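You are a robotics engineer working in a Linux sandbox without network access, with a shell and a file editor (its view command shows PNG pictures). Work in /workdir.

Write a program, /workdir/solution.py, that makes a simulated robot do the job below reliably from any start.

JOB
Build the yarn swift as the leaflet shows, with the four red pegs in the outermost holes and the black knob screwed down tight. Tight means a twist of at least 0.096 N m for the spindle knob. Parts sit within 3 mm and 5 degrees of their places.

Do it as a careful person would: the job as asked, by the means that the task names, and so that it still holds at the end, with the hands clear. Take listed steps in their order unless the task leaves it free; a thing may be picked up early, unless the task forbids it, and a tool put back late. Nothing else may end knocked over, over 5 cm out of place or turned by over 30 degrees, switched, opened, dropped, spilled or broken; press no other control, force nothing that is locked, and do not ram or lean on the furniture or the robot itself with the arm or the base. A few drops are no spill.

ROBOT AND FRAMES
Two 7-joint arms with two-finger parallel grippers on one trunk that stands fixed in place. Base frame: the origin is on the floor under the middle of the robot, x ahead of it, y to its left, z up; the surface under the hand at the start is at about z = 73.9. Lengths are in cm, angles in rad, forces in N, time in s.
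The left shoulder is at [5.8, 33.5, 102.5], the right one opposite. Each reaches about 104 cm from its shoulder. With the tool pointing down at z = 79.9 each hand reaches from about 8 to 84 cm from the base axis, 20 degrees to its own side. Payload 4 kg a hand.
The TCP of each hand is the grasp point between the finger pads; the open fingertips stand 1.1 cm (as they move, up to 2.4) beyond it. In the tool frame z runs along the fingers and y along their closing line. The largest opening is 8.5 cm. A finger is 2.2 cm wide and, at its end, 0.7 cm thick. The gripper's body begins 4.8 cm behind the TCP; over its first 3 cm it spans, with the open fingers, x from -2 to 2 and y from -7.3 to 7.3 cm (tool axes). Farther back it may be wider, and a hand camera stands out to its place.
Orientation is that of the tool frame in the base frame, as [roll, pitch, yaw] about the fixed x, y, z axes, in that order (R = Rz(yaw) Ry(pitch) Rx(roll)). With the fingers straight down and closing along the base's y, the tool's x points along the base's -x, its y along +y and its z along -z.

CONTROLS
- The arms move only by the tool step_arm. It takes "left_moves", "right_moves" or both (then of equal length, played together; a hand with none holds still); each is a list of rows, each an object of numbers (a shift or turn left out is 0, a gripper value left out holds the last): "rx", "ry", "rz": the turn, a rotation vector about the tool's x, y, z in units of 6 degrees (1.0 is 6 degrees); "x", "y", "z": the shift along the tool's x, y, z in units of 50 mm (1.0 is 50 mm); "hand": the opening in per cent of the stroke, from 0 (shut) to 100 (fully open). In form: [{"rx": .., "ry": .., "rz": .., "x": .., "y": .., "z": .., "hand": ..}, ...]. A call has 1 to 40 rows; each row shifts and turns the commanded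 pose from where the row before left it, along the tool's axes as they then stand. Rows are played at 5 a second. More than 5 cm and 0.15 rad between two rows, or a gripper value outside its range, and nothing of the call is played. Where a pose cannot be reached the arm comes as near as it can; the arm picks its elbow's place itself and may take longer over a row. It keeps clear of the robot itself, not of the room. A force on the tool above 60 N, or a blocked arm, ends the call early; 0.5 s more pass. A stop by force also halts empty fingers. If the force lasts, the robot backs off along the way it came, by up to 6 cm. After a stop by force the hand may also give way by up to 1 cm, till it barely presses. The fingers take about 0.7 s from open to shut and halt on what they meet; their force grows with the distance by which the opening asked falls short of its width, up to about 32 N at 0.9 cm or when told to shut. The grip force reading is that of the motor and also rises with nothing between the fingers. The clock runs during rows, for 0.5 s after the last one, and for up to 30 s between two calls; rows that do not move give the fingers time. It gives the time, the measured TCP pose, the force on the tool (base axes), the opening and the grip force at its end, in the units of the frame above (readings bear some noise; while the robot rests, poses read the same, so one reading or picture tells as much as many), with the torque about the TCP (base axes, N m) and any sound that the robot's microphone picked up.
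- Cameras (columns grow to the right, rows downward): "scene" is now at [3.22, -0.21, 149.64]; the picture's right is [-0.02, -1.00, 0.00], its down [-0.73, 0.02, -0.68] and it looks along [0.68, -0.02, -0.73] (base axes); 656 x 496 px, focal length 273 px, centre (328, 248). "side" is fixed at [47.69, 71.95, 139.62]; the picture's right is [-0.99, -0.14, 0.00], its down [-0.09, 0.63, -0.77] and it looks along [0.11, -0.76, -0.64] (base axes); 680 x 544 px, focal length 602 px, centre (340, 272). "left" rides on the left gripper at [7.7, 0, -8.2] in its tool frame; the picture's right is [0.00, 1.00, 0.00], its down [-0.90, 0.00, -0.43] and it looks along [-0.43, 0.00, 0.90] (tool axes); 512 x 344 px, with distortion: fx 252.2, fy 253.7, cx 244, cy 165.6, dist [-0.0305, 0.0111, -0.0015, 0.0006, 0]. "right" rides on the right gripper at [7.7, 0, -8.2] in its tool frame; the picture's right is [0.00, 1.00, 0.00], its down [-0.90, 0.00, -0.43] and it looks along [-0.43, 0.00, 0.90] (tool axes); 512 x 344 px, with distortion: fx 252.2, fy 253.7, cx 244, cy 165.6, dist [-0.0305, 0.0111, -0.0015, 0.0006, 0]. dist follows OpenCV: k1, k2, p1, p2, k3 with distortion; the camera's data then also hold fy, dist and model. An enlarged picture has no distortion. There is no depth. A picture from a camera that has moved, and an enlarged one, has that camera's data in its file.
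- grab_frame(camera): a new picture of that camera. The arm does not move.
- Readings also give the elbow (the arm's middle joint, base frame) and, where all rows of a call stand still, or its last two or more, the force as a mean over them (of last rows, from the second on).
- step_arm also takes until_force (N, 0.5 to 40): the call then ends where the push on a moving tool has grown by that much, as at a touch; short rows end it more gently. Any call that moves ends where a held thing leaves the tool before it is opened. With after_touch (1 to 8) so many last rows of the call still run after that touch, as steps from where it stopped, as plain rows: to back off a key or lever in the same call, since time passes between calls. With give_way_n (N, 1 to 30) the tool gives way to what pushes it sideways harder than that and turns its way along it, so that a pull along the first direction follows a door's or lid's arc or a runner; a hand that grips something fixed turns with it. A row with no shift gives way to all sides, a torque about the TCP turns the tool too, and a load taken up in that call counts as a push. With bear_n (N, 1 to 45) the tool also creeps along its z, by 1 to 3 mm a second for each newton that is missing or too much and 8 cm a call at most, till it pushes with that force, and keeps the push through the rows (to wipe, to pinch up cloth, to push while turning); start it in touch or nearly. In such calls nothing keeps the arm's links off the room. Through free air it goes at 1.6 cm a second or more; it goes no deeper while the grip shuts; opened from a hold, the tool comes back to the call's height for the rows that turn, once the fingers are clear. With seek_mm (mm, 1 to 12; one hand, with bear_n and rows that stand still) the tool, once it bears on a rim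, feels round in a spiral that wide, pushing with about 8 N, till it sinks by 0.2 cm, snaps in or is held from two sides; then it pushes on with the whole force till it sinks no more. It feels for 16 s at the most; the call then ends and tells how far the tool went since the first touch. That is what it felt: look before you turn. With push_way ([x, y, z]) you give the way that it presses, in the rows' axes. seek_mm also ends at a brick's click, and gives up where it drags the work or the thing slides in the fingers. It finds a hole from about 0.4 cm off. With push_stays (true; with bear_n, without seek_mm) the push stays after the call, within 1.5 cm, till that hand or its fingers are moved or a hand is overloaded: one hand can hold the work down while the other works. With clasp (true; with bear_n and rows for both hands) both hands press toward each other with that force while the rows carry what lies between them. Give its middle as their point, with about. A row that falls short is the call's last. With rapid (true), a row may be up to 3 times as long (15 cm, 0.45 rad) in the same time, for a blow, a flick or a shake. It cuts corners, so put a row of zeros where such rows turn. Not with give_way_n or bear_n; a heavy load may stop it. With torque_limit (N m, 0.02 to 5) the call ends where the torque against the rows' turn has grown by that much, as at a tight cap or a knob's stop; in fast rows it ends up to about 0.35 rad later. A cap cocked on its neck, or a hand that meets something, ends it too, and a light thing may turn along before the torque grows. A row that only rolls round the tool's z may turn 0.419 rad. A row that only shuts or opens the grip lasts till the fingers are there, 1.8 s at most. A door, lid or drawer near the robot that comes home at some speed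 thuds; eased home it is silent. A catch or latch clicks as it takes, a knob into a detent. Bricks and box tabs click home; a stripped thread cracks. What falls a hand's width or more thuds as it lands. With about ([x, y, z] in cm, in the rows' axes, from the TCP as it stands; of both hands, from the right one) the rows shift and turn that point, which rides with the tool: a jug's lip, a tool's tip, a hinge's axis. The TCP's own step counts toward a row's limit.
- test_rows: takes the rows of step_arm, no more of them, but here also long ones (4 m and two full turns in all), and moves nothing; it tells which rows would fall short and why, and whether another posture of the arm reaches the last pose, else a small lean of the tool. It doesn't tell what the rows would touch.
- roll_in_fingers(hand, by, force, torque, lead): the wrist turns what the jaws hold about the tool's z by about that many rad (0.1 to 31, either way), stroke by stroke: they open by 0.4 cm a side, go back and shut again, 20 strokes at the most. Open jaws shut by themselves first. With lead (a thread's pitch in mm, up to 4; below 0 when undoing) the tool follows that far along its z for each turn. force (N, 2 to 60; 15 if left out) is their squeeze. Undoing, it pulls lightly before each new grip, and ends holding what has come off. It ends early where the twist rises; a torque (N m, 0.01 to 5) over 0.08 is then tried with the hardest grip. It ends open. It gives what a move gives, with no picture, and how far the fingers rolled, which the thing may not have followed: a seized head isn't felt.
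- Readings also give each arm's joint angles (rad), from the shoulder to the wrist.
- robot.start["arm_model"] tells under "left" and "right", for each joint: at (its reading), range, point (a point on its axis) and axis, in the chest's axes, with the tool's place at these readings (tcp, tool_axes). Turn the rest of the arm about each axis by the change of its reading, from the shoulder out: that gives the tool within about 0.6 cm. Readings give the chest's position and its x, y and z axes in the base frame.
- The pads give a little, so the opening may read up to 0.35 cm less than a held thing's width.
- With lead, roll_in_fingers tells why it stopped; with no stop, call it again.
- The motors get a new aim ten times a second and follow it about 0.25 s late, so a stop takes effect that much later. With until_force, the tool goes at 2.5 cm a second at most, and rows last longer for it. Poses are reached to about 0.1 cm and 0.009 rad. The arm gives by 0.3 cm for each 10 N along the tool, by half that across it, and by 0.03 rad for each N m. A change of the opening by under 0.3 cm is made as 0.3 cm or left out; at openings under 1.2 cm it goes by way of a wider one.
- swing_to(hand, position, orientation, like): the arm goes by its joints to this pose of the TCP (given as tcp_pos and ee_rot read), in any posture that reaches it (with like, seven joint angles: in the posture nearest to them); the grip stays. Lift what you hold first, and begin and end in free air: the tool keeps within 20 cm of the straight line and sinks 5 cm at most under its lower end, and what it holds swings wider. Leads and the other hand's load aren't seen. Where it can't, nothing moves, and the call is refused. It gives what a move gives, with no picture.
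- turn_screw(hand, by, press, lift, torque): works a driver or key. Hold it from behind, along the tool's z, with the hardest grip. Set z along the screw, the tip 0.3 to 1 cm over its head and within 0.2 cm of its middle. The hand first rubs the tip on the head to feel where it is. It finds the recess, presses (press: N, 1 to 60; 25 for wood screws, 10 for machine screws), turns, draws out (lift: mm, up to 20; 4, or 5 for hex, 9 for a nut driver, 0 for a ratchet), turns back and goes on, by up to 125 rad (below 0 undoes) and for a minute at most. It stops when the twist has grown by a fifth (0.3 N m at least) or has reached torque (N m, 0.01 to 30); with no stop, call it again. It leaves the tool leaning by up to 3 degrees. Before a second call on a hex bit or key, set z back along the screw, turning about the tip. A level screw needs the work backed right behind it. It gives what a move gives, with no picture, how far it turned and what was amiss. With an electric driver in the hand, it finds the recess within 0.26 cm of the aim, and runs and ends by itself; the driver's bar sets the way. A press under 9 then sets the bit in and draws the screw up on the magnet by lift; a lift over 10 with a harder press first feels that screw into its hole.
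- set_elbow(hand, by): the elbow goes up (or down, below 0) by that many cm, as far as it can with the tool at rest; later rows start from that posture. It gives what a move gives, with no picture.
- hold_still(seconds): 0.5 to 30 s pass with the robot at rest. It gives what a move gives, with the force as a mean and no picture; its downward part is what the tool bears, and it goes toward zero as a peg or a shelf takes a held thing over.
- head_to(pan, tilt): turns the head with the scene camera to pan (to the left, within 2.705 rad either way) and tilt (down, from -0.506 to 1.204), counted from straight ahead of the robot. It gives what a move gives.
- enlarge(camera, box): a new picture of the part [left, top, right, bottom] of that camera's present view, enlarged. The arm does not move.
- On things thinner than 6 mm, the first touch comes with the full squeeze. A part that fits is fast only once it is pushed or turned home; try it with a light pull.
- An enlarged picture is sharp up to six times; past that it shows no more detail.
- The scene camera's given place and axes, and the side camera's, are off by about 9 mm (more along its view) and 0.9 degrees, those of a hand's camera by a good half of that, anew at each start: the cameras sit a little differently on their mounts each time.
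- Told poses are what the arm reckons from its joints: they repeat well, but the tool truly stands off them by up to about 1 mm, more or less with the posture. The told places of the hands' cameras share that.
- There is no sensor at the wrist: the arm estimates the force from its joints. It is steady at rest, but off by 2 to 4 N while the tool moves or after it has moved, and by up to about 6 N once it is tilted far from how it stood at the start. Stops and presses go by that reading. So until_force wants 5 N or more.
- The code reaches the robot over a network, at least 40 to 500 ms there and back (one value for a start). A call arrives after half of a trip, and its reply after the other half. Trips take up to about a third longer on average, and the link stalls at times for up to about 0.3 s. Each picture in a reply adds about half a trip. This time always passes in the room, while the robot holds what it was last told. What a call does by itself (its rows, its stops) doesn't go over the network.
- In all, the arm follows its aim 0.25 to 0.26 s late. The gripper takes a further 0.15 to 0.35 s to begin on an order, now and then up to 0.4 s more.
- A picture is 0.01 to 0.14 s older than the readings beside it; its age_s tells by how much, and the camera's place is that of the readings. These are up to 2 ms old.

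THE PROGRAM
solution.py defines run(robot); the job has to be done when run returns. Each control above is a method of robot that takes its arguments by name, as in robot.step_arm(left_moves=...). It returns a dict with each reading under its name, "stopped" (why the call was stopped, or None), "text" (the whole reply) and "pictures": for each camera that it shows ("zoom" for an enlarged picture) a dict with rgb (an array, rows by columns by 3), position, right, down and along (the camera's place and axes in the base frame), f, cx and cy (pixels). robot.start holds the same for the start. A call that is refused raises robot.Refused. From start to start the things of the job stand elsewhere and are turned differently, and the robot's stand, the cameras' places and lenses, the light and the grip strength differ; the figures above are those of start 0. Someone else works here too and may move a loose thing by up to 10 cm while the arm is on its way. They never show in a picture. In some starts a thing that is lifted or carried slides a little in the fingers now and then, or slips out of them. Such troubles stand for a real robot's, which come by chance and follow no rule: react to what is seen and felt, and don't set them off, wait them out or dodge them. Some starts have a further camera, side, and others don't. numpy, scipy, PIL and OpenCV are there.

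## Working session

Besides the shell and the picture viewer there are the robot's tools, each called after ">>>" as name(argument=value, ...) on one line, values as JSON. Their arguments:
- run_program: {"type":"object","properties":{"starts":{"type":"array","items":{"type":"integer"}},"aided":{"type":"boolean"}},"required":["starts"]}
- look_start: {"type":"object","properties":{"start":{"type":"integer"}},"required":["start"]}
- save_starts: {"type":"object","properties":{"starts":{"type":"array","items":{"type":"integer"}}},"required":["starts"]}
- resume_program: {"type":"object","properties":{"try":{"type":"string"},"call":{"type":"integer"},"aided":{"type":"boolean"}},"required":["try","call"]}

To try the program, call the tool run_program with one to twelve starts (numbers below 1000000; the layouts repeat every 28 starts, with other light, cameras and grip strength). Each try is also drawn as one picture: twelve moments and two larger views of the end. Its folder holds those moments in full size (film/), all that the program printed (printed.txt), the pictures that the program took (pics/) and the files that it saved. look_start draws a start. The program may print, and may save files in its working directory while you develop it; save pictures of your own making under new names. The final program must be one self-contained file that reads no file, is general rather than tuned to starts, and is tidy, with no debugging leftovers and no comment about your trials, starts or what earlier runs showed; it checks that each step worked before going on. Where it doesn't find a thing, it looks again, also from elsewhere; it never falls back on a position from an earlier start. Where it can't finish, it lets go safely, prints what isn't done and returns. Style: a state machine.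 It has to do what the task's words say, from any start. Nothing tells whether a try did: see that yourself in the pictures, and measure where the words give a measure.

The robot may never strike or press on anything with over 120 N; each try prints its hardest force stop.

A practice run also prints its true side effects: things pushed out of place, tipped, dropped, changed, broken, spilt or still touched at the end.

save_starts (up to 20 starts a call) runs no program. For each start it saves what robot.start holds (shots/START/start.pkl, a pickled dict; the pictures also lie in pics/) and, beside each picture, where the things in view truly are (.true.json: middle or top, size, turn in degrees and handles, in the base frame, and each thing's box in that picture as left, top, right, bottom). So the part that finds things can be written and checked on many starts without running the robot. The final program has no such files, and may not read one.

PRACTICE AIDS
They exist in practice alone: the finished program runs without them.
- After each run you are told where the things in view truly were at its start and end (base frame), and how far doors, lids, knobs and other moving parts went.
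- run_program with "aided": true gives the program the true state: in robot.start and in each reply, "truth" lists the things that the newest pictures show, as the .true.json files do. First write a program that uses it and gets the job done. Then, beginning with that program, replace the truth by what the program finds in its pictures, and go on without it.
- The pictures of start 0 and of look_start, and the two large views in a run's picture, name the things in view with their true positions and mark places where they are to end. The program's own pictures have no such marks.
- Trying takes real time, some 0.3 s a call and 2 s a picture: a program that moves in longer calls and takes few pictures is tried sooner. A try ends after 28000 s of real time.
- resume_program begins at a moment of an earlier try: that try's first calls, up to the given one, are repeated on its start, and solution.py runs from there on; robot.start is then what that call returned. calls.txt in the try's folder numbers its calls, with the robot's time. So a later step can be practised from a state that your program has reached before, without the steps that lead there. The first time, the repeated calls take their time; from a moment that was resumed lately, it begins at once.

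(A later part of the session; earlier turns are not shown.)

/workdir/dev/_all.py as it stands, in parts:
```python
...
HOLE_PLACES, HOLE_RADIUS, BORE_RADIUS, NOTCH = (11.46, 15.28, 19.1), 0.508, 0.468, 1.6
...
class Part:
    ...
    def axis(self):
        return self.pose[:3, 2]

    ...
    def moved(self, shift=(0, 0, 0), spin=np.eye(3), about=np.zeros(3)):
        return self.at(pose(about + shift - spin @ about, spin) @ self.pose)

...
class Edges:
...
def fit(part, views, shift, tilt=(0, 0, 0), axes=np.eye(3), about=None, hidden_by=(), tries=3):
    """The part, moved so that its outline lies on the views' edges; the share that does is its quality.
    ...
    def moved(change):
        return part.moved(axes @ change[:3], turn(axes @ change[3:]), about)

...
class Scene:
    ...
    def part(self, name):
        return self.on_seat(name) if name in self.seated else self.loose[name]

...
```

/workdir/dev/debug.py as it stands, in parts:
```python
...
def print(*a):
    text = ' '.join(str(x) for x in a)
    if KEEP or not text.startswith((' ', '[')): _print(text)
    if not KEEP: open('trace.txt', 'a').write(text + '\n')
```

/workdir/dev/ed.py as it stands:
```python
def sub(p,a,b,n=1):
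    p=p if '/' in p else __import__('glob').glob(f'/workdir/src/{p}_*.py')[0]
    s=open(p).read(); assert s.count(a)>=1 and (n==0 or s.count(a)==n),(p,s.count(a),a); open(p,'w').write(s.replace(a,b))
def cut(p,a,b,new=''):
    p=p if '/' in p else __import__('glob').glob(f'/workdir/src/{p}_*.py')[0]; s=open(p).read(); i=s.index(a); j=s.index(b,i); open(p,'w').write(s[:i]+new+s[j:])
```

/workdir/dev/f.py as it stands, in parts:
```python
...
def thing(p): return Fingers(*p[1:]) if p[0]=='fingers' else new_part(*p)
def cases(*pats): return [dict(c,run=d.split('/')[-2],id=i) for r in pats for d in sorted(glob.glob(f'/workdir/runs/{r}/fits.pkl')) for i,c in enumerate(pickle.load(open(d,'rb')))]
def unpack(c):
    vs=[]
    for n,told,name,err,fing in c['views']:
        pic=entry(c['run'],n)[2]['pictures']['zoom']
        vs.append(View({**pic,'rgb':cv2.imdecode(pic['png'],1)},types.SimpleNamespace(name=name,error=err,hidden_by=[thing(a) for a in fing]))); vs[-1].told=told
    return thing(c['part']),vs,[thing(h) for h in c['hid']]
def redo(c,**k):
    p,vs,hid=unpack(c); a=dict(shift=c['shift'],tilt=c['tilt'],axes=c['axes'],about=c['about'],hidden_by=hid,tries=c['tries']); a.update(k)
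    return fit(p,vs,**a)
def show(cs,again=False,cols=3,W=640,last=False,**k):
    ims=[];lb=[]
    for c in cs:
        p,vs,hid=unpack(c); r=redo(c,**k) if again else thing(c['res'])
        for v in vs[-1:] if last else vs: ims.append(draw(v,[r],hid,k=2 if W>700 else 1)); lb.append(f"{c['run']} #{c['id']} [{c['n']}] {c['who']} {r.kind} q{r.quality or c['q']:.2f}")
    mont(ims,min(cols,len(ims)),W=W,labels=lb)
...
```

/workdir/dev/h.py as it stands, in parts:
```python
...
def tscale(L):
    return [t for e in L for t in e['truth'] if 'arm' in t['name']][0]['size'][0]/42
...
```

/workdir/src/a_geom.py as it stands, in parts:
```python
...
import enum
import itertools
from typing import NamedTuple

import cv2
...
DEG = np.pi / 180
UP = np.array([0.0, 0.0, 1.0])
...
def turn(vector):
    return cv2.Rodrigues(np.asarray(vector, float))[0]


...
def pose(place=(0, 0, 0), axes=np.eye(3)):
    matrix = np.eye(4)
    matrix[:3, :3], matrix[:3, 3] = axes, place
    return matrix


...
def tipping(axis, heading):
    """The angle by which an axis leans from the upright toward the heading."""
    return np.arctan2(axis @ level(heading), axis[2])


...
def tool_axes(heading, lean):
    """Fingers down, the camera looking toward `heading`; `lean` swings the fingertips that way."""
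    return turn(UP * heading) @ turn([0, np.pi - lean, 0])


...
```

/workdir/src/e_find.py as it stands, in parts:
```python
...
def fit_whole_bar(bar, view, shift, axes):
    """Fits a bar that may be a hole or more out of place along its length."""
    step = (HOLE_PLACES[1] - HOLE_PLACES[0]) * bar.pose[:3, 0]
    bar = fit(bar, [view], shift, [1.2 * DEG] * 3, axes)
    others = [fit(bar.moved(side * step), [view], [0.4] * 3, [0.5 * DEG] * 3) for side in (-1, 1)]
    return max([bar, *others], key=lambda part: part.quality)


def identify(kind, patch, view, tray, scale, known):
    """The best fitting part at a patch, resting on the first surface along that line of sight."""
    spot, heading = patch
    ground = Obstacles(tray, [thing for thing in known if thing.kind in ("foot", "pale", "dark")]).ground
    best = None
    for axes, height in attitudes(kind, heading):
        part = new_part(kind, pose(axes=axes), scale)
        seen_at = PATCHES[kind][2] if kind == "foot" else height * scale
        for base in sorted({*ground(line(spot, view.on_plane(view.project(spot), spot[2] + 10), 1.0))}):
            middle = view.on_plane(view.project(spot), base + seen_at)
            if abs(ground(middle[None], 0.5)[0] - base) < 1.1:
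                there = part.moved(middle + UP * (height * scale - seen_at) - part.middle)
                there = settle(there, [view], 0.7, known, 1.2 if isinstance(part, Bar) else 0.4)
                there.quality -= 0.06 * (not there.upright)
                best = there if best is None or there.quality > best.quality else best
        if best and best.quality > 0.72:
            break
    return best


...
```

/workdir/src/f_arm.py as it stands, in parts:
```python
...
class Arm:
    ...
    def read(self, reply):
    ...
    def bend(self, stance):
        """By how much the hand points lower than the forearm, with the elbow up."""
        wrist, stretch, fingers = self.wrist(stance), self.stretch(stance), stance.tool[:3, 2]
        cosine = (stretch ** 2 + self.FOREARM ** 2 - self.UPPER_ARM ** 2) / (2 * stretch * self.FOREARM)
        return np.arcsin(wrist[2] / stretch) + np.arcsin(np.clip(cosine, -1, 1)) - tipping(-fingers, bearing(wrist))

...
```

```bash
cd /workdir && cat dev/debug.py dev/mk.sh dev/ed.py dev/f.py dev/t4.py dev/tt.py dev/jj.py
```

```text
# ================================================================ DEV ONLY
import pickle, time, sys
np.set_printoptions(precision=2, suppress=True, linewidth=200)
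class Rec:
    def __init__(s, robot):
        s.r, s.start, s.Refused, s.log, s.truth, s.t = robot, robot.start, robot.Refused, [], robot.start.get('truth', []), 0
        s.keep('start', {}, robot.start)
    def keep(s, name, kw, reply):
        q = dict(reply)
        q['pictures'] = {} if KEEP or name not in ('start', 'enlarge') else {k: {**{a: b for a, b in p.items() if a != 'rgb'}, 'png': cv2.imencode('.png', p['rgb'])[1]} for k, p in reply.get('pictures', {}).items()}
        s.log.append((name, kw, q))
    def __getattr__(s, name):
        def call(**kw):
            try: reply = getattr(s.r, name)(**kw)
            except s.Refused as x:
                s.log.append((name, kw, {'refused': str(x), 'text': ''})); raise
            s.keep(name, kw, reply); s.t = reply.get('time_s', s.t)
            if reply.get('pictures'): s.truth = reply.get('truth', [])
            n = len(s.log) - 1
            if name == 'test_rows':
                if 'every row' not in reply['text']: print(f'   [{n}] test_rows:', reply['text'][:130].replace('\n', ' / '))
            elif reply.get('stopped') or 'heard' in reply.get('text', '') or name in ('roll_in_fingers', 'swing_to'):
                side = 'left' if 'left_moves' in kw or kw.get('hand') == 'left' else 'right'
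                print(f'   [{n}] {name} t={s.t}', (reply.get('stopped') or '')[:90], [l for l in reply['text'].split('\n') if l.startswith(('heard', 'fingers rolled'))], reply.get(side + '_tcp_pos'), reply.get(side + '_wrist_force'), reply.get(side + '_width'))
            return reply
        return call
REC = None
FITS = []
LASTQ = []
_fit = fit
_vi, _fi = View.__init__, Fingers.__init__
def _v(s, p, c): _vi(s, p, c); s.n = len(REC.log) - 1
def _f(s, t, o): _fi(s, t, o); s.args = (t, float(o))
View.__init__, Fingers.__init__ = _v, _f
def fit(part, views, shift, tilt=(0, 0, 0), axes=np.eye(3), about=None, hidden_by=(), tries=3):
    args = (shift, tilt, axes, about, hidden_by, tries)
    r = _fit(part, views, *args)
    who = sys._getframe(1).f_code.co_name
    if who == 'settle': who = sys._getframe(2).f_code.co_name
    ts = [t for t in REC.truth if part.kind in t['name']]
    out, e = '', 0
    if ts:
        t = min(ts, key=lambda t: length(r.middle - t['centre'])); e = length(r.middle - t["centre"])
        out = f'err {r.middle - t["centre"]} tilt {np.degrees(np.arccos(min(1, r.axis[2]))):.1f}/{t["tilt"]}'
        if isinstance(r, Bar): out += f' dyaw {np.degrees(nearest(r.heading - t["yaw"] * DEG, 0, np.pi)):.1f}'
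    P = lambda p: (p.kind, p.pose.copy(), p.scale) if isinstance(p, Part) else ('fingers', *p.args)
    FITS.append(dict(n=len(REC.log) - 1, who=who, part=P(part), res=P(r), q=r.quality, shift=shift, tilt=tilt, axes=axes, about=about, hid=[P(h) for h in hidden_by], tries=tries, truth=REC.truth,
                     views=[(v.n, v.told.copy(), v.camera.name, v.camera.error.copy(), [P(h) for h in v.hidden_by]) for v in views]))
    LASTQ.append(r.quality)
    quiet = (who in ('identify', 'fit_whole_bar') and r.quality < 0.55) or (who in ('confirm', 'follow', 'calibrate_arm', 'fit_whole_bar') and r.quality > 0.75 and (e < 0.6 or who != 'confirm'))
    if not quiet:
        print(f'   [{len(REC.log) - 1}] #{len(FITS) - 1} {who} {views[0].camera.name[0]} {part.kind} q{r.quality:.2f} moved {r.middle - part.middle} {out}')
    return r
KEEP = False
STATES = []
def traced(cls, name):
    f = getattr(cls, name)
    def g(self, *a):
        if name.upper() in State.__members__:
            print(f'[{len(REC.log) - 1}] t={REC.t} {name.upper()} {self.name} {self.arm.side}' + (f' spot {self.spot.place} axis {self.spot.axis}' if self.spot else ''))
            if self.calibrated and name not in ('insert', 'seat') and not KEEP:
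                STATES.append((len(REC.log) - 1, name, plain(dict(scene=self.scene, name=self.name, spot=self.spot, arm=self.arms.index(self.arm), head=self.head.error, arms=[(a.camera.error, a.load, a.mount) for a in self.arms]))))
        r = f(self, *a)
        if name == 'best_grasp': print(f'   grasp {r[0].side} {r[1].place} h{np.degrees(r[1].heading - r[0].inward(r[1].place)):.0f} l{np.degrees(r[1].lean):.0f}')
        if name == 'best_placing': print(f'   placing {r.place} h{np.degrees(r.heading - self.arm.inward(r.place)):.0f} l{np.degrees(r.lean):.0f}')
        if name == 'post_watcher': d = r.mouth - r.camera.told[:3, 3]; print(f'   watcher {length(d):.0f} cm, {np.degrees(nearest(bearing(d) - self.arm.stance.heading - np.pi / 2, 0, np.pi)):.0f} deg')
        if name == 'follow':
            h = self.arm.stance.heading
            print(f'   [{len(REC.log) - 1}] #{len(FITS) - 1} way {(self.aside + UP * self.entered) @ turn(UP * h)} tcpz {self.arm.tool[2, 3]:.2f} pressed {self.pressed:.2f} tip {np.degrees(self.arm.held.axis @ turn(UP * h))[:2].round(1)} q{np.array(LASTQ[-1 - isinstance(self.base, Bar):])}')
        if name == 'calibrate_arm': print(f'   => q{r.quality:.2f} scale {r.scale:.3f} err {a[0].camera.error[:3, 3]} {np.degrees(turn_vector(a[0].camera.error[:3, :3]))}', [(round(t['size'][0] / 42, 3), r.middle - t['centre']) for t in REC.truth if r.kind in t['name']])
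        if name == 'height_of': print(f'   => height over seat {r:.2f}')
        return r
    setattr(cls, name, g)
def plain(x):
    if isinstance(x, Part): return ('#part', x.kind, x.pose.tolist(), float(x.scale))
    if isinstance(x, (Scene, Tray)): return ('#obj', type(x).__name__, plain(x.__dict__))
    if isinstance(x, np.ndarray): return ('#arr', x.tolist())
    if isinstance(x, np.generic): return x.item()
    if isinstance(x, dict): return {k: plain(v) for k, v in x.items()}
    return [plain(v) for v in x] if isinstance(x, (list, tuple)) else x
def unplain(x):
    if isinstance(x, tuple):
        if x[0] == '#part': return new_part(x[1], np.array(x[2]), x[3])
        if x[0] == '#arr': return np.array(x[1])
        o = object.__new__(globals()[x[1]])
        if x[1] == 'Scene': o.__init__(None)
        o.__dict__.update(unplain(x[2])); return o
    if isinstance(x, dict): return {k: unplain(v) for k, v in x.items()}
    return [unplain(v) for v in x] if isinstance(x, list) else x
for _n in [s.name.lower() for s in State if s.name != 'END'] + ['best_grasp', 'best_placing', 'post_watcher', 'calibrate_arm']: traced(Builder, _n)
traced(Watcher, 'follow'); traced(Watcher, 'height_of')
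RESUME = None
def run(robot):
    global REC, B
    if RESUME:
        robot.start.setdefault('pictures', {}).update({k: {**p, 'rgb': np.zeros(p['shape'], np.uint8)} for k, p in RESUME[2].items()})
    REC = Rec(robot)
    try:
        B = Builder(REC)
        if RESUME:
            d = unplain(RESUME[1]); B.scene, B.name, B.spot, B.arm, B.head.error, B.calibrated = d['scene'], d['name'], d['spot'], B.arms[d['arm']], d['head'], True
            for a, (a.camera.error, a.load, a.mount) in zip(B.arms, d['arms']): a.read(robot.start)
            B.head.look()
            B.calibrate = lambda: State[RESUME[0].upper()]
        if 'prelude' in globals(): prelude(B)
        B.run()
    except Exception:
        import traceback; print(traceback.format_exc())
    finally:
        if not KEEP:
            pickle.dump(STATES, open('states.pkl', 'wb')); pickle.dump(FITS, open('fits.pkl', 'wb'))
            for i in range(0, len(REC.log), 150): pickle.dump(REC.log[i:i + 150], open(f'log{i // 150:02d}.pkl', 'wb'))
_print = print
def print(*a):
    text = ' '.join(str(x) for x in a)
    if KEEP or not text.startswith((' ', '[')): _print(text)
    if not KEEP: open('trace.txt', 'a').write(text + '\n')
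#!/bin/sh
# mk.sh [dev [extra files]] : builds solution.py
cd /workdir; cat src/[a-y]_*.py > solution.py
if [ "$1" = dev ]; then shift; cat dev/debug.py "$@" >> solution.py; fi
python3 -m py_compile solution.py && wc -l solution.py
def sub(p,a,b,n=1):
    p=p if '/' in p else __import__('glob').glob(f'/workdir/src/{p}_*.py')[0]
    s=open(p).read(); assert s.count(a)>=1 and (n==0 or s.count(a)==n),(p,s.count(a),a); open(p,'w').write(s.replace(a,b))
def cut(p,a,b,new=''):
    p=p if '/' in p else __import__('glob').glob(f'/workdir/src/{p}_*.py')[0]; s=open(p).read(); i=s.index(a); j=s.index(b,i); open(p,'w').write(s[:i]+new+s[j:])
"""f.py RUN ids...: draws the recorded fits (a trailing r: refit with the present source). exec me for cases()/redo()."""
exec(open('/workdir/dev/h.py').read()); np.set_printoptions(precision=2)
import functools
@functools.lru_cache(3)
def chunk(run_,k): return pickle.load(open(f'/workdir/runs/{run_}/log{k:02d}.pkl','rb'))
def entry(run_,n): return chunk(run_,n//150)[n%150]
def thing(p): return Fingers(*p[1:]) if p[0]=='fingers' else new_part(*p)
def cases(*pats): return [dict(c,run=d.split('/')[-2],id=i) for r in pats for d in sorted(glob.glob(f'/workdir/runs/{r}/fits.pkl')) for i,c in enumerate(pickle.load(open(d,'rb')))]
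def unpack(c):
    vs=[]
    for n,told,name,err,fing in c['views']:
        pic=entry(c['run'],n)[2]['pictures']['zoom']
        vs.append(View({**pic,'rgb':cv2.imdecode(pic['png'],1)},types.SimpleNamespace(name=name,error=err,hidden_by=[thing(a) for a in fing]))); vs[-1].told=told
    return thing(c['part']),vs,[thing(h) for h in c['hid']]
def redo(c,**k):
    p,vs,hid=unpack(c); a=dict(shift=c['shift'],tilt=c['tilt'],axes=c['axes'],about=c['about'],hidden_by=hid,tries=c['tries']); a.update(k)
    return fit(p,vs,**a)
def show(cs,again=False,cols=3,W=640,last=False,**k):
    ims=[];lb=[]
    for c in cs:
        p,vs,hid=unpack(c); r=redo(c,**k) if again else thing(c['res'])
        for v in vs[-1:] if last else vs: ims.append(draw(v,[r],hid,k=2 if W>700 else 1)); lb.append(f"{c['run']} #{c['id']} [{c['n']}] {c['who']} {r.kind} q{r.quality or c['q']:.2f}")
    mont(ims,min(cols,len(ims)),W=W,labels=lb)
if sys.argv[0].endswith('/f.py'):
    C=cases(sys.argv[1]); show([C[int(x)] for x in sys.argv[2:] if x.isdigit()],'r' in sys.argv,last='l' in sys.argv)
import sys; sys.argv=['x']
exec(open('/workdir/dev/f.py').read())
exec(open('/workdir/dev/st.py').read().replace("exec(open('/workdir/dev/h.py').read()); ",''))
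B=builder(); E=[]
for r in ('025_start38','025_start46'):
  for k in range(8):
    for n,kw,q in chunk(r,k):
        if n=='step_arm':
            for a in B.arms:
                a.read(q); j=q[a.side+'_joint angles']; E.append((a.bend(a.stance),j[5],j[4]))
E=np.unique(np.round(E,1),axis=0); print(len(E),np.percentile(E[:,0]-E[:,1],[0,5,50,95,100])); print(E[:6].T,E[-6:].T)
a=B.arms[0]; s=Stance(a.shoulder+(45,0,14),np.pi,-65*DEG); print(a.bend(s),a.wrist(s),a.stretch(s),a.bend(a.rest))
C=[c for c in cases('02[345]*') if c['who']=='fit_whole_bar' and c['shift'][0]>0.5]
print(sorted((round(c['q'],2),c['views'][0][2][0],c['run'][1:3]+c['run'][9:],c['id']) for c in C)[:14])
"""tt.py RUN FROM TO [names]: tcp, force and truth per call"""
import sys,pickle,glob,numpy as np
L=[e for f in sorted(glob.glob(f'/workdir/runs/{sys.argv[1]}/log*.pkl')) for e in pickle.load(open(f,'rb'))]
names=sys.argv[4:] or ['peg','arm']
last=None
for i in range(int(sys.argv[2]),min(len(L),int(sys.argv[3])+1)):
    n,kw,q=L[i]
    side='left' if 'left_moves' in kw or 'left' in (kw.get('hand'),kw.get('camera')) else 'right'
    if n=='test_rows': continue
    print(i,n,side[0],q.get('time_s'),q.get(side+'_tcp_pos'),q.get(side+'_wrist_force'),q.get(side+'_width'),(q.get('stopped') or '')[:60],list(q.get('pictures',{})),[l for l in q['text'].split('\n') if 'heard' in l])
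    T=[(t['name'],t['centre'],t['yaw'],t['tilt']) for t in q.get('truth',[]) if any(k in t['name'] for k in names)]
    if T and T!=last:
        for t in T: print('       ',*t)
        last=T
"""jj.py RUN SIDE FROM TO: joints per call"""
import sys,pickle,glob,numpy as np
a,b=int(sys.argv[3]),int(sys.argv[4]); s=sys.argv[2]; last=None
for k in range(a//150,b//150+1):
  for i,(n,kw,q) in enumerate(pickle.load(open(f'/workdir/runs/{sys.argv[1]}/log{k:02d}.pkl','rb')),k*150):
    if a<=i<=b:
        j=q.get(s+'_joint angles')
        if 'refused' in q: print(i,n,q['refused'])
        elif j and (last is None or abs(np.subtract(j,last)).max()>0.02): print(i,n,q['time_s'],np.round(j,1).tolist(),np.round(q[s+'_tcp_pos']).tolist(),np.round(q[s+'_elbow']).tolist(),(q['stopped'] or '')[:80]); last=j
```

```bash
cd /workdir && python3 - <<'E'
exec(open('dev/ed.py').read())
sub('f',"np.arcsin(np.clip(cosine, -1, 1)) - tipping(-fingers","np.arcsin(np.clip(cosine, -1, 1)) + tipping(-fingers")
E
timeout 500 python3 dev/t4.py; cat dev/h.py dev/st.py dev/mc.py dev/prof.py dev/prof.txt
```

```text
173 [-0.5 -0.3  0.   0.1  0.1]
[[-0.4 -0.3 -0.2 -0.2 -0.  -0. ]
 [-0.5 -0.4 -0.3 -0.3 -0.  -0. ]
 [-0.6 -0.7 -0.9  0.7 -0.7 -0.1]] [[ 1.7  1.8  1.8  1.9  2.1  2.1]
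 [ 1.7  1.7  1.8  1.9  2.   2.1]
 [-0.2 -0.2 -0.2 -0.2 -0.1 -0.1]]
-0.0031684624302883435 [16.9  0.  27.1] 31.941100878940812 1.2955334543864365
[(0.64, 'l', '2530', 6), (0.64, 'l', '2530', 19), (0.66, 'l', '251', 19), (0.66, 'r', '258', 52), (0.68, 'r', '248', 13), (0.73, 's', '2419', 20), (0.73, 's', '2547', 0), (0.77, 's', '2419', 0), (0.91, 'l', '239', 6), (0.91, 'l', '2534', 6), (0.93, 'l', '2415', 6), (0.93, 'l', '246', 6), (0.93, 's', '2538', 0), (0.94, 'l', '2546', 6)]
import sys,glob,os,pickle,time,json; sys.path.insert(0,'/workdir/dev')
from lg import *
src=''.join(open(f).read() for f in sorted(glob.glob('/workdir/src/[a-y]_*.py')))
open('/workdir/dev/_all.py','w').write(src)
exec(compile(src,'/workdir/dev/_all.py','exec'))
def tr(e,k): return [t for t in e['truth'] if k in t['name']]
def tscale(L):
    return [t for e in L for t in e['truth'] if 'arm' in t['name']][0]['size'][0]/42
def tpart(t,k,s):
    c=np.array(t['centre']); c[2]-=t['size'][2]/2
    return new_part(k,pose(c,turn(UP*t['yaw']*DEG)),s)
def draw(view,parts,hidden_by=(),g=0.8,k=1):
    im=(255*(np.clip(view.rgb,0,255)/255)**g).astype(np.uint8)
    if k!=1: im=cv2.resize(im,None,fx=k,fy=k)
    for p in parts:
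        E=Edges(p,view,hidden_by)
        if not len(E.points): continue
        E.match(0.06); ok=E.found&(abs(E.errors(p))<2)
        for (u,v),o in zip((E.pixels+.5)*k-.5,ok): cv2.circle(im,(int(round(u*16)),int(round(v*16))),12,(0,255,0) if o else (255,0,255),-1,cv2.LINE_AA,4)
    return im
RUNS=sorted([r.split('/')[-1] for r in glob.glob('/workdir/runs/01[02]_*')], key=lambda s:int(s.split('start')[1]))
def shot_truth(s):
    T={}
    for f in glob.glob(f'/workdir/shots/{s}/pics/*.true.json'):
        for t in json.load(open(f))['things']: T[t['name'],tuple(t['centre'])]=t
    return dict(truth=list(T.values()))
import types
def fit_case(c):
    vs=[]
    for pic,name,err,fing in c['views']:
        vs.append(View({**pic,'rgb':cv2.imdecode(pic['png'],1)},types.SimpleNamespace(name=name,error=err,hidden_by=[Fingers(*a) for a in fing])))
    return new_part(*c['part']),vs,[new_part(*h) for h in c['hid']]
def terr(r,c):
    ts=[t for t in c['truth'] if r.kind in t['name']]
    return min((r.middle-t['centre'] for t in ts),key=length) if ts else np.full(3,np.nan)
def cases(*runs): return [dict(c,run=r,id=i) for r in runs for i,c in enumerate(pickle.load(open(f'/workdir/dev/fits_{r}.pkl','rb')))]
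"""exec me: state(run, call) -> Builder with the recorded state and a robot that can do nothing"""
exec(open('/workdir/dev/h.py').read()); np.set_printoptions(precision=2,suppress=True,linewidth=200)
_d=open('/workdir/dev/debug.py').read(); exec(_d[_d.index('def unplain'):_d.index('for _n in')])
class Dummy:
    Refused=KeyError
    start=pickle.load(open('/workdir/shots/0/start.pkl','rb'))
    def test_rows(s,**k): return {'text':'every row is in reach'}
def builder():
    B=Builder(Dummy()); B.calibrated=True
    for a in B.arms: a.stance=a.rest; a.camera.told=a.rest.tool@a.mount
    return B
def states(run_): return pickle.load(open(f'/workdir/runs/{run_}/states.pkl','rb'))
def state(s):
    B=builder(); d=unplain(s[2]); B.scene,B.name,B.spot,B.arm=d['scene'],d['name'],d['spot'],B.arms[d['arm']]
    return B
"""mc.py KIND N: share of dropped parts for which there is a plan"""
exec(open('/workdir/dev/p1.py').read().split("if __name__")[0]); np.set_printoptions(precision=1,suppress=True)
import collections
def wrist(arm,st):
    R=st.tool[:3,:3];v=st.place-31*R[:,2]-arm.shoulder;d=length(v);u=v/d;up=UP-u*u[2];up/=length(up)
    a=(42.1**2-31.45**2+d*d)/2/d;h=np.sqrt(max(0,42.1**2-a*a));ft=((d-a)*u-h*up)/31.45@R
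    return d,np.arccos(np.clip(ft[2],-1,1)),np.arctan2(ft[1],ft[0])
def ok(arm,st):
    d,q6,q7=wrist(arm,st); r=st.heading-arm.inward(st.place)
    return d<73 and q6<2.0 and (abs(r)<1.2 or abs(q7)<2.85 and np.sign(q7)==np.sign(r))
CALLS=[0]
def cp(arm,*sts): CALLS[0]+=1; return all(ok(arm,s) for s in sts)
Arm.can_pass=cp
def drop(B,rng):
    S=B.scene;p=S.loose[B.name];g=B.goal()
    low=Obstacles(S.tray,[t for t in S.things(B.name,*S.seated)])
    while True:
        at=p.place+rng.random()*(g.place-p.place)+rng.normal(size=3)*(6 if p.kind=='peg' else 4)
        A=attitudes(p.kind,0); axes,h=A[1] if p.kind=='peg' else A[rng.choice([0,0,1,-1])]
        at[2]=min(S.tray.floor(at),S.tray.centre[2]); axes=turn(UP*rng.random()*7)@axes
        q=p.at(pose(at+(UP*h-axes[:,2]*p.height/2)*S.scale,axes)); m=S.tray.margin(q.shape)
        if low.beside(q.shape).min()>0 and (m.min()>0 or m.max()<-RIM_WIDTH and rng.random()<0.5) and m.min()>-12: return q
if sys.argv[0].endswith('mc.py'):
  kind=sys.argv[1]; rng=np.random.default_rng(1); T=collections.Counter()
  for it in range(*map(int,sys.argv[2].split(':'))):
    n=it%20; B=world(n); f=f'/workdir/dev/cache/{kind}{n}.pkl'
    if not os.path.exists(f): dry(B,None,kind); pickle.dump((B.scene,B.name),open(f,'wb'))
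    B.scene,B.name=pickle.load(open(f,'rb')); S=B.scene; B.spot=None; rng=np.random.default_rng(it)
    if kind=='peg':
        for k in range(rng.integers(4)): S.forget(B.name); S.seated.append(B.name); B.choose()
    S.loose[B.name]=q=drop(B,rng); out=[]; t0=time.time(); CALLS[0]=0
    try:
        for _ in range(10):
            st=B.choose()
            if st is State.END or not B.name.startswith(kind) or st is State.TIGHTEN: break
            if st.name=='PUSH': P=B.route().push(len(out))[0]; out.append('turn' if P.name=='pale' else 'push'); B.scene=S=P.scenes[-1]; continue
            if B.spot: S.loose[B.name]=B.spot; out.append('stop')
            else: S.forget(B.name); S.seated.append(B.name)
        else: out.append('LOOP')
    except Setback as x: out.append('FAIL'+'')
    T[' '.join(out)]+=1
    if 'v' in sys.argv or out and out[-1][0] in 'FL':
        d=q.middle-S.loose['foot'].place
        print(it,n,out,'at',q.middle[:2],'hub',(d@turn(UP*S.cross_heading))[:2],'axis',(q.axis@turn(UP*S.cross_heading)),'margin %.1f'%S.tray.margin(q.shape).min(),'%.1fs'%(time.time()-t0),CALLS,flush=True)
  print(T)
import sys,cProfile,pstats,signal
sys.argv=['/workdir/dev/mc.py']+sys.argv[1:]
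pr=cProfile.Profile()
def h(*a): raise KeyboardInterrupt
signal.signal(signal.SIGALRM,h); signal.alarm(200)
try:
    pr.enable(); exec(open('/workdir/dev/mc.py').read())
except KeyboardInterrupt: pass
pr.disable(); pstats.Stats(pr).sort_stats('cumtime').print_stats(22)
         129167962 function calls (129150730 primitive calls) in 199.721 seconds

   Ordered by: cumulative time
   List reduced from 2368 to 22 due to restriction <22>

   ncalls  tottime  percall  cumtime  percall filename:lineno(function)
        2    0.004    0.002  262.001  131.001 /workdir/dev/_all.py:1276(push)
       14    0.001    0.000  225.910   16.136 /workdir/dev/_all.py:1269(stopover)
     1606    0.012    0.000  195.048    0.121 /workdir/dev/_all.py:1253(transfers)
     1606    1.240    0.001  189.619    0.118 /workdir/dev/_all.py:1023(transfers)
      146    0.000    0.000  187.397    1.284 {built-in method builtins.next}
       14    0.008    0.001  187.053   13.361 /workdir/dev/_all.py:1273(<genexpr>)
      728    0.003    0.000  164.739    0.226 /workdir/dev/_all.py:1262(way)
   939165    1.432    0.000   96.607    0.000 /workdir/dev/_all.py:981(strain)
        2    0.000    0.000   93.797   46.898 /workdir/dev/_all.py:1443(choose)
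  1241641    0.691    0.000   81.858    0.000 /workdir/dev/_all.py:1027(<genexpr>)
  1174198   14.782    0.000   81.001    0.000 /workdir/dev/_all.py:992(grasp)
   326860    9.408    0.000   51.520    0.000 /workdir/dev/_all.py:671(room)
  3020322    7.246    0.000   42.490    0.000 /workdir/dev/_all.py:84(tool_axes)
  7221397    3.601    0.000   41.887    0.000 /workdir/dev/_all.py:28(turn)
   328509   30.087    0.000   39.531    0.000 /workdir/dev/_all.py:666(beside)
   922631    1.615    0.000   37.617    0.000 /workdir/dev/_all.py:880(reaches)
  7221397   36.169    0.000   36.169    0.000 {Rodrigues}
  1269495    2.889    0.000   32.280    0.000 /workdir/dev/_all.py:877(stretch)
    90641    0.058    0.000   30.966    0.000 /workdir/dev/_all.py:79(cheapest)
    90925    0.276    0.000   30.915    0.000 {built-in method builtins.sorted}
    21543    0.071    0.000   30.852    0.001 /workdir/dev/_all.py:1017(placings)
    96755    0.094    0.000   30.566    0.000 /workdir/dev/_all.py:1021(<genexpr>)
```

```bash
cd /workdir && cat > dev/t5.py <<'E'
import sys; sys.argv=['x']
exec(open('/workdir/dev/f.py').read())
bad=[('025_start30',6),('025_start30',19),('025_start1',19),('025_start8',52),('024_start8',13),('024_start19',0)]
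cs=[cases(r)[i] for r,i in bad]
show(cs)
for c in cs+[cases('024_start19')[20],cases('025_start47')[0]]:
    t=time.time()
    print(c['run'],c['id'],round(c['q'],2),[round(redo(c,tries=k).quality,2) for k in (3,6,12)],round(time.time()-t,1))
    p,vs,hid=unpack(c); r=thing(c['res'])
    r2=fit(r,vs,c['shift'],c['tilt'],c['axes']); print('   again',round(r2.quality,2), r.middle-p.middle, r2.middle-p.middle, p.scale, tscale([c]) if c['truth'] else None)
E
timeout 500 python3 dev/t5.py
```

```text
025_start30 6 0.64 [0.64, 0.64, 0.64] 0.4
   again 0.98 [-1.71  0.92  2.3 ] [-1.49  1.27  3.3 ] 1.0 1.0214285714285714
025_start30 19 0.64 [0.64, 0.64, 0.64] 0.4
   again 0.98 [-1.73  0.88  2.2 ] [-1.49  1.3   3.33] 1.0 1.0214285714285714
025_start1 19 0.66 [0.66, 0.66, 0.66] 0.4
   again 0.99 [-0.01  1.43  0.02] [0.33 1.97 1.73] 1.0 1.0095238095238095
025_start8 52 0.66 [0.66, 0.66, 0.66] 0.4
   again 0.67 [-2.49 -1.45 -0.78] [-2.49 -1.45 -0.8 ] 1.0 0.9714285714285713
024_start8 13 0.68 [0.68, 0.68, 0.68] 0.4
   again 0.67 [-2.52 -1.43 -0.85] [-2.52 -1.44 -0.87] 1.0 0.9714285714285713
024_start19 0 0.77 [0.77, 0.77, 0.77] 0.4
   again 0.75 [-2.74  0.34  3.4 ] [-2.67  0.37  3.29] 1.0 1.0285714285714287
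024_start19 20 0.73 [0.73, 0.73, 0.73] 0.4
   again 0.73 [-1.62  1.08  1.64] [-1.54  1.11  1.52] 1.0256867294116165 1.0285714285714287
025_start47 0 0.73 [0.73, 0.73, 0.73] 0.4
   again 0.96 [-0.03 -1.41  0.29] [-0.99 -2.36  1.83] 1.0 1.0285714285714287
```

View /workdir/dev/m.png

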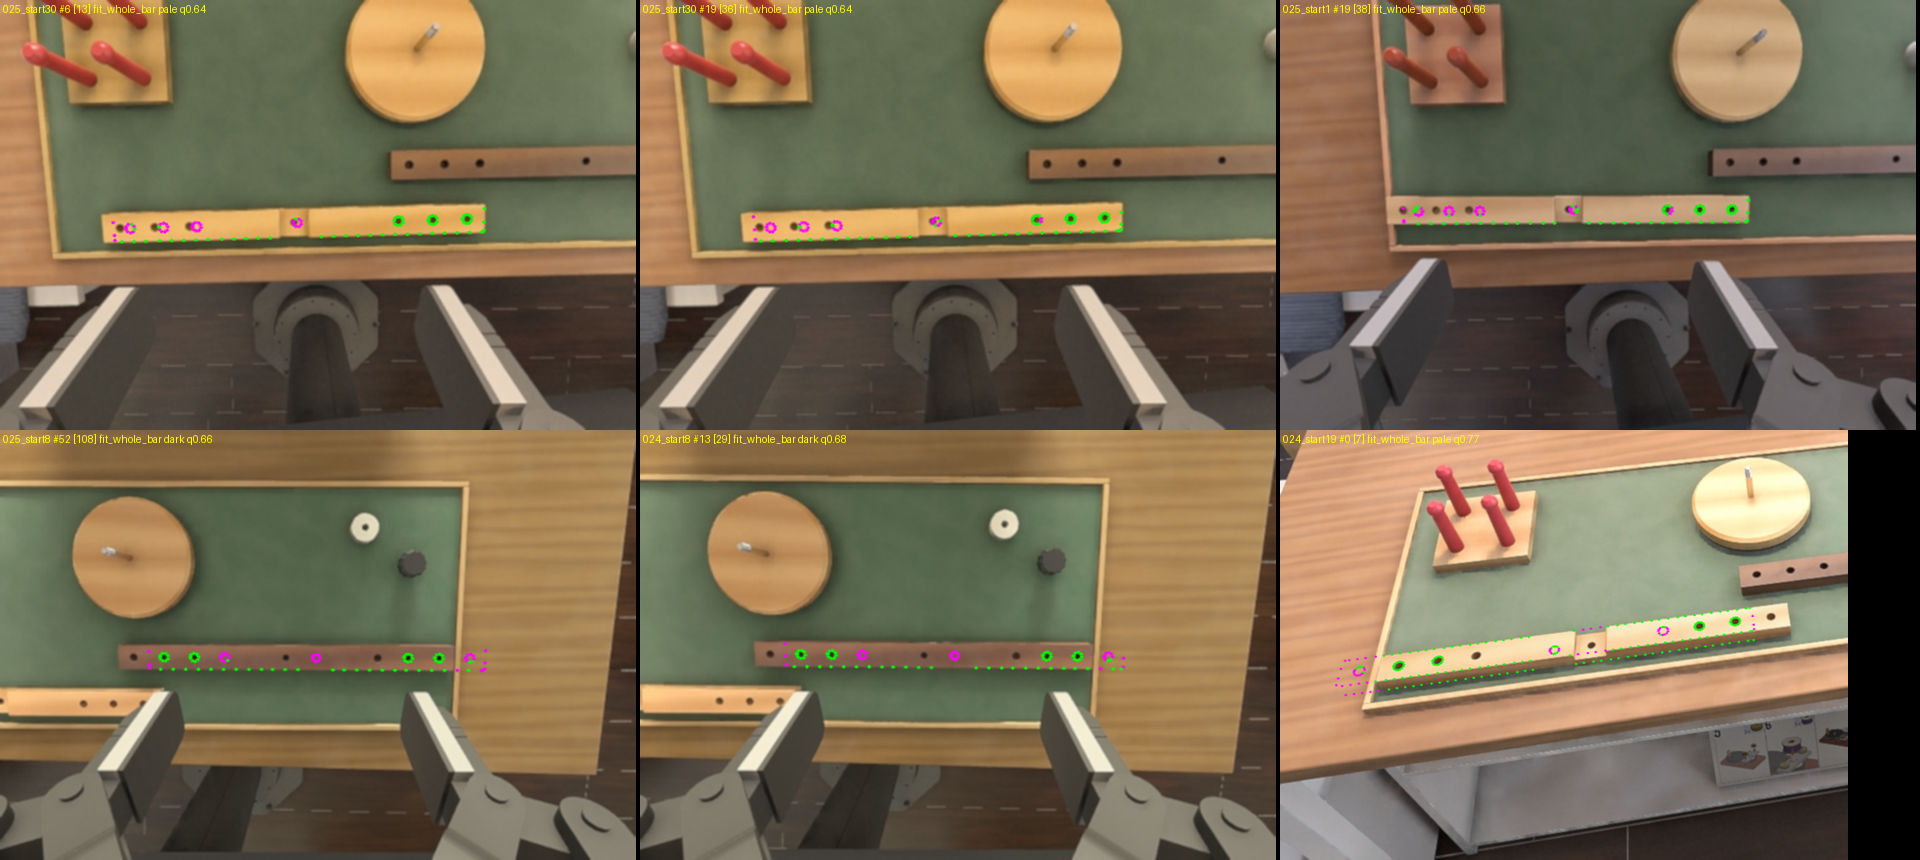

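```bash
cd /workdir && python3 - <<'E'
exec(open('dev/ed.py').read())
cut('e',"    step = (HOLE_PLACES[1] - HOLE_PLACES[0]) * bar.pose[:3, 0]\n","\n\ndef identify","""    step = (HOLE_PLACES[1] - HOLE_PLACES[0]) * bar.pose[:3, 0]
    for sides in ([0], [-1, 0, 1], [0]):
        bar = max((fit(bar.moved(side * step), [view], shift, [1.2 * DEG] * 3, axes) for side in sides),
                  key=lambda part: part.quality)
    return bar
""")
sub('a',"""    return turn(UP * heading) @ turn([0, np.pi - lean, 0])
""","""    x, y, out, down = math.cos(heading), math.sin(heading), math.sin(lean), math.cos(lean)
    return np.array([[-x * down, -y, x * out], [-y * down, x, y * out], [-out, 0, -down]])
""")
sub('a',"import itertools\n","import itertools\nimport math\n")
E
cat > dev/t5.py <<'E'
import sys; sys.argv=['x']
exec(open('/workdir/dev/f.py').read())
print(abs(tool_axes(.7,.3)-turn(UP*.7)@turn([0,np.pi-.3,0])).max())
C=[c for c in cases('02[345]*') if c['who']=='fit_whole_bar' and c['shift'][0]>0.5]
R=[]
for c in C:
    p,vs,hid=unpack(c); r=fit_whole_bar(p,vs[0],c['shift'],c['axes'])
    R.append((round(r.quality,2),c['views'][0][2][0],c['run'][1:3]+c['run'][9:],c['id'],round(np.degrees(np.arccos(r.axis[2])),1)))
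print(len(R),sorted(R)[:14], max(r[-1] for r in R))
E
timeout 560 python3 dev/t5.py
```

```text
0.0
225 [(0.91, 'l', '239', 6, np.float64(0.1)), (0.91, 'l', '2534', 6, np.float64(0.1)), (0.93, 'l', '2415', 6, np.float64(0.5)), (0.93, 'l', '246', 6, np.float64(0.2)), (0.94, 'l', '2546', 6, np.float64(0.4)), (0.94, 's', '2312', 21, np.float64(1.3)), (0.94, 's', '2538', 21, np.float64(1.0)), (0.95, 'l', '2511', 6, np.float64(0.8)), (0.95, 'l', '2511', 32, np.float64(0.8)), (0.95, 'l', '2511', 45, np.float64(0.7)), (0.95, 'l', '2511', 97, np.float64(0.7)), (0.95, 'l', '2532', 6, np.float64(0.1)), (0.95, 'l', '2544', 6, np.float64(0.1)), (0.95, 's', '2312', 0, np.float64(1.2))] 1.5
```

```bash
cd /workdir && awk 'length>120{print FILENAME": "FNR}' src/*.py; dev/mk.sh dev; cat dev/p1.py; (time timeout 400 python3 dev/p1.py) 2>&1 | tail -30
```

```text
2017 solution.py
"""planner dry run on the true layouts"""
exec(open('/workdir/dev/h.py').read())
class Fake:
    Refused=KeyError
    def __init__(s,n): s.start=pickle.load(open(f'/workdir/shots/{n}/start.pkl','rb'))
def world(n):
    B=Builder(Fake(n)); e=shot_truth(n); s=tscale([e]); B.calibrated=True
    T=Tray.__new__(Tray); S=B.scene=Scene(T,s)
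    for k in('foot','collar','pale','dark','knob'): S.loose[k]=tpart(tr(e,k)[0],k,s)
    for i,t in enumerate(tr(e,'peg')): S.loose[f'peg {i+1}']=tpart(t,'peg',s)
    f=tr(e,'foot')[0]; T.heading=(f['yaw']+90)*DEG; T.centre=S.loose['foot'].place-6*level(T.heading); T.half=np.array([14.85,40.1])*s
    S.stands=[new_part('stand',p.pose,s) for p in S.loose.values() if p.kind=='peg']
    for a in B.arms: a.stance=a.rest
    return B
def uv(B,p): return ((p-B.scene.tray.centre)@turn(UP*B.scene.tray.heading))[:2].round(0).astype(int).tolist()
def dry(B,tag,upto=None):
    t0=time.time(); out=[]; S=B.scene
    for _ in range(14):
        st=B.choose()
        if st is State.TIGHTEN: S.tight=True; out.append('screw %.0f'%min(a.span(S.loose['foot'].place) for a in B.arms)); continue
        if st is not State.FETCH or (upto and B.name.startswith(upto)): break
        c,arm,g,p=B.route().transfers(S.loose[B.name],B.goal())[0]
        w=''
        if not B.spot:
            seat=SEATS[B.name]; m=seat.mouth(S.part(seat.base)); L=lookouts(B.arms[arm is B.arms[0]],m,p.heading,S.tray,S.things(B.name))
            w=' W%.0f/%.0f/%d'%(nearest(L[0].heading-p.heading-np.pi/2,0,np.pi)/DEG,length((L[0].place-m)[:2]),len(L)) if L else ' WNONE'
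        out.append('%s%s %s%.0f/%.0f c%.1f'%(B.name.replace(' ',''),uv(B,B.spot.place) if B.spot else '',arm.side[0],g.lean/DEG,p.lean/DEG,c)+w)
        if B.spot: S.loose[B.name]=B.goal()
        else: S.forget(B.name); S.seated.append(B.name)
    if tag is not None: print(tag,' | '.join(out),'%.1fs'%(time.time()-t0))
if __name__=='__main__' and sys.argv[0].endswith('p1.py'):
  for n in [int(x) for x in sys.argv[1:]] or range(20):
    try: dry(world(n),n)
    except Setback as x: print(n,'FAIL',x)
Traceback (most recent call last):
  File "/workdir/dev/p1.py", line 33, in <module>
    try: dry(world(n),n)
         ~~~^^^^^^^^^^^^
  File "/workdir/dev/p1.py", line 19, in dry
    st=B.choose()
  File "/workdir/dev/_all.py", line 1490, in choose
    if self.route().way():
       ~~~~~~~~~~~~~~~~^^
  File "/workdir/dev/_all.py", line 1294, in way
    if arm.can_pass(grasp.shifted(UP * 7), grasp, placing.shifted(UP * 6), placing):
       ~~~~~~~~~~~~^^^^^^^^^^^^^^^^^^^^^^^^^^^^^^^^^^^^^^^^^^^^^^^^^^^^^^^^^^^^^^^^
  File "/workdir/dev/_all.py", line 918, in can_pass
    reply = self.robot.test_rows(**{f"{self.side}_moves": self.rows(stances, 12, 0.5)[:40]})
            ^^^^^^^^^^^^^^^^^^^^
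AttributeError: 'Fake' object has no attribute 'test_rows'

real	0m1.178s
user	0m1.327s
sys	0m0.046s
```

```bash
cd /workdir && sed -i "s/^    Refused=KeyError$/    Refused=KeyError\n    def test_rows(s,**k): return {'text':'every row is in reach'}/" dev/p1.py && (time timeout 400 python3 dev/p1.py) 2>&1 | cut -c1-330 | tail -24
```

```text
0 foot[-1, 12] l-8/-8 c1.1 | collar r-8/-8 c3.2 W0/26/35 | pale l-8/-8 c3.9 W-15/40/32 | dark l0/0 c3.4 W-5/26/32 | knob r-8/-8 c1.1 W-10/26/35 | screw 59 | peg1 l-15/-15 c1.1 W-30/26/15 | peg2 l-15/-15 c1.0 W30/26/47 | peg3 l-15/-15 c1.1 W10/26/27 | peg4 l-15/-15 c0.8 W0/26/29 3.0s
1 foot[0, 15] r0/0 c0.9 | collar r0/0 c2.5 W0/26/34 | pale l0/0 c2.0 W-5/26/30 | dark r0/0 c4.3 W-25/47/33 | knob r-8/-8 c1.1 W0/26/34 | screw 64 | peg1 r-22/-22 c1.3 W-20/26/23 | peg2 l-15/-15 c0.8 W-10/26/26 | peg4 l-22/-22 c1.4 W10/33/13 | peg3 l-15/-15 c1.0 W20/26/47 2.7s
2 foot[-2, 15] r0/0 c0.9 | collar r0/0 c2.4 W-10/26/36 | pale r-8/-8 c3.3 W-5/26/36 | dark r0/0 c4.5 W-25/40/34 | knob r0/0 c0.8 W-10/26/36 | screw 62 | peg1 r-15/-15 c0.9 W-20/26/27 | peg2 l-15/-15 c0.9 W-10/26/30 | peg4 l-22/-22 c1.4 W10/40/15 | peg3 l-15/-15 c1.0 W30/33/49 3.5s
3 collar r0/0 c2.5 W0/26/33 | pale l0/0 c2.1 W30/33/31 | dark r0/0 c3.4 W-10/26/30 | knob r0/0 c0.8 W0/26/33 | screw 65 | peg1 l-22/-22 c1.3 W-30/26/12 | peg2 l-15/-15 c0.9 W20/33/46 | peg3 l-34/-34 c3.0 W0/26/25 | peg4 l-15/-15 c0.9 W10/26/30 2.8s
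4 foot[-2, 12] r0/0 c0.9 | collar r0/0 c2.5 W-10/26/40 | pale l0/0 c1.6 W-15/40/40 | dark r0/0 c3.6 W-5/26/37 | knob r0/0 c0.8 W-10/26/40 | screw 59 | peg1 l-15/-15 c1.1 W20/26/22 | peg2 r-15/-15 c1.0 W30/26/53 | peg3 l-15/-15 c1.1 W0/26/34 | peg4 l-15/-15 c1.0 W0/26/35 3.9s
5 foot[-1, 12] r0/0 c1.0 | collar r0/0 c2.3 W-10/26/37 | pale l0/0 c1.9 W-15/40/35 | dark r0/0 c3.8 W-5/26/34 | knob r0/0 c0.8 W-10/26/37 | screw 59 | peg1 l-15/-15 c1.1 W20/33/15 | peg2 l-15/-15 c1.0 W30/26/51 | peg3 l-15/-15 c1.0 W10/26/31 | peg4 l-15/-15 c0.8 W0/26/33 3.4s
6 collar l-8/-8 c3.1 W20/26/31 | pale l0/0 c2.2 W35/26/31 | dark l0/0 c3.7 W-25/26/31 | knob l-15/-15 c1.9 W20/26/31 | screw 57 | peg1 l-15/-15 c1.1 W-40/33/13 | peg2 l-15/-15 c0.9 W20/33/43 | peg3 l-15/-15 c1.2 W0/26/23 | peg4 l-15/-15 c0.7 W10/26/35 3.0s
7 collar r0/0 c2.5 W0/26/32 | pale l0/0 c1.9 W25/33/30 | dark r0/0 c3.2 W-15/26/29 | knob r0/0 c0.8 W-10/26/32 | screw 67 | peg1 l-22/-22 c1.4 W-30/26/12 | peg2 l-15/-15 c1.0 W20/26/43 | peg3 l-34/-34 c3.2 W0/26/23 | peg4 l-15/-15 c1.0 W10/26/33 2.6s
8 collar r0/0 c2.6 W0/26/34 | pale l0/0 c1.6 W20/33/34 | dark r0/0 c3.4 W-20/33/27 | knob r0/0 c0.8 W0/26/34 | screw 63 | peg1 l-15/-15 c1.2 W20/26/19 | peg2 l-15/-15 c1.1 W20/26/47 | peg3 r-28/-28 c2.2 W-20/33/19 | peg4 l-15/-15 c1.1 W10/26/36 3.0s
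9 foot[-1, 12] l-8/-8 c1.0 | collar r-28/-28 c6.9 W0/26/33 | pale l0/0 c2.3 W-25/40/20 | dark l0/0 c3.5 W-25/33/21 | knob l-22/-22 c3.2 W20/33/20 | screw 61 | peg1 l-15/-15 c1.2 W-30/47/8 | peg2 l-15/-15 c0.9 W0/26/38 | peg3 l-15/-15 c1.2 W10/26/18 | peg4 l-15/-15 c0.7 W-10/33/23 2.5s
10 foot[-2, 12] r-8/-8 c1.3 | collar r-8/-8 c2.9 W-10/26/34 | pale l0/0 c2.0 W-15/40/30 | dark r0/0 c3.4 W-5/26/33 | knob r-8/-8 c1.1 W-10/26/34 | screw 63 | peg1 l-22/-22 c1.6 W20/26/15 | peg2 l-15/-15 c1.1 W20/26/45 | peg3 l-22/-22 c1.6 W10/26/26 | peg4 l-15/-15 c0.9 W0/26/27 2.6s
11 collar r0/0 c2.6 W0/26/32 | pale l0/0 c1.6 W15/33/32 | dark r0/0 c3.5 W-15/33/27 | knob r0/0 c0.8 W-10/26/32 | screw 66 | peg1 l-15/-15 c1.1 W20/26/16 | peg2 l-15/-15 c1.1 W20/26/44 | peg3 r-34/-34 c3.1 W-20/33/15 | peg4 l-15/-15 c1.0 W0/33/35 3.0s
12 foot[-2, 12] l-8/-8 c1.0 | collar r-34/-34 c8.8 W0/26/32 | pale l0/0 c2.1 W-30/40/20 | dark l-8/-8 c4.0 W-40/26/20 | knob l-22/-22 c3.2 W20/33/20 | screw 62 | peg1 l-22/-22 c1.5 W-50/47/8 | peg2 l-15/-15 c0.9 W0/26/39 | peg3 l-22/-22 c1.4 W0/26/16 | peg4 l-15/-15 c0.7 W-10/33/23 2.3s
13 foot[-2, 12] l-8/-8 c1.0 | collar l-28/-28 c6.8 W40/26/19 | pale l0/0 c2.1 W-25/47/19 | dark l0/0 c3.7 W-45/26/19 | knob l-28/-28 c4.8 W30/26/19 | screw 59 | peg1 l-15/-15 c1.2 W10/47/6 | peg2 l-15/-15 c0.8 W0/26/38 | peg3 l-15/-15 c1.0 W10/26/15 | peg4 l-15/-15 c0.6 W-10/40/18 2.6s
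14 collar r-8/-8 c3.2 W0/26/34 | pale l0/0 c1.8 W30/26/29 | dark r0/0 c3.5 W-10/26/28 | knob r-8/-8 c1.1 W0/26/34 | screw 64 | peg1 l-15/-15 c1.1 W20/26/15 | peg2 l-15/-15 c1.0 W10/26/45 | peg3 l-28/-28 c2.1 W-0/26/22 | peg4 l-15/-15 c0.8 W0/33/31 2.9s
15 collar r-28/-28 c6.9 W0/26/28 | pale l0/0 c1.9 W25/26/22 | dark l0/0 c3.7 W-55/26/22 | knob l-28/-28 c4.7 W20/26/22 | screw 66 | peg1 l-15/-15 c1.2 W10/40/9 | peg2 l-15/-15 c1.0 W10/26/34 | peg3 l-34/-34 c3.2 W10/26/11 | peg4 l-15/-15 c0.8 W-10/33/26 2.6s
16 collar r-15/-15 c4.0 W0/26/33 | pale l0/0 c1.8 W25/26/28 | dark l0/0 c4.0 W-45/26/28 | knob l-15/-15 c1.9 W10/26/28 | screw 59 | peg1 l-15/-15 c1.1 W10/40/12 | peg2 l-15/-15 c0.8 W10/26/40 | peg3 l-22/-22 c1.4 W0/26/18 | peg4 l-15/-15 c0.7 W-10/33/34 2.9s
17 collar l-15/-15 c3.9 W10/26/21 | pale l0/0 c1.9 W25/26/21 | dark l0/0 c3.6 W-55/26/21 | knob l-28/-28 c4.7 W20/26/21 | screw 65 | peg1 l-15/-15 c1.2 W10/40/10 | peg2 l-15/-15 c1.0 W10/26/35 | peg3 l-28/-28 c2.2 W-10/26/11 | peg4 l-15/-15 c0.8 W0/33/27 2.6s
18 collar l-22/-22 c5.2 W10/26/21 | pale l0/0 c1.8 W25/26/21 | dark l0/0 c3.7 W-55/26/21 | knob r-28/-28 c4.8 W-0/26/28 | screw 67 | peg1 l-15/-15 c1.1 W10/40/9 | peg2 l-15/-15 c0.9 W10/26/34 | peg3 l-34/-34 c3.2 W10/26/13 | peg4 l-15/-15 c0.8 W-10/33/26 2.5s
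19 foot[-1, 12] l-8/-8 c1.1 | collar r-22/-22 c4.8 W0/26/35 | pale l0/0 c1.9 W-20/47/28 | dark l0/0 c3.6 W-30/26/28 | knob l-8/-8 c1.2 W30/26/28 | screw 58 | peg1 l-15/-15 c1.2 W10/33/12 | peg2 l-15/-15 c0.9 W20/26/45 | peg3 l-15/-15 c1.1 W10/26/22 | peg4 l-15/-15 c0.7 W0/33/29 3.1s

real	0m58.245s
user	0m58.247s
sys	0m0.113s
```

```bash
cd /workdir && dev/mk.sh dev && cp -r src dev/src_026 && df -h /workdir | tail -1 && du -sh runs
```

```text
2017 solution.py
/dev/vda        252G   11G   71G  14% /
9.3G	runs
```

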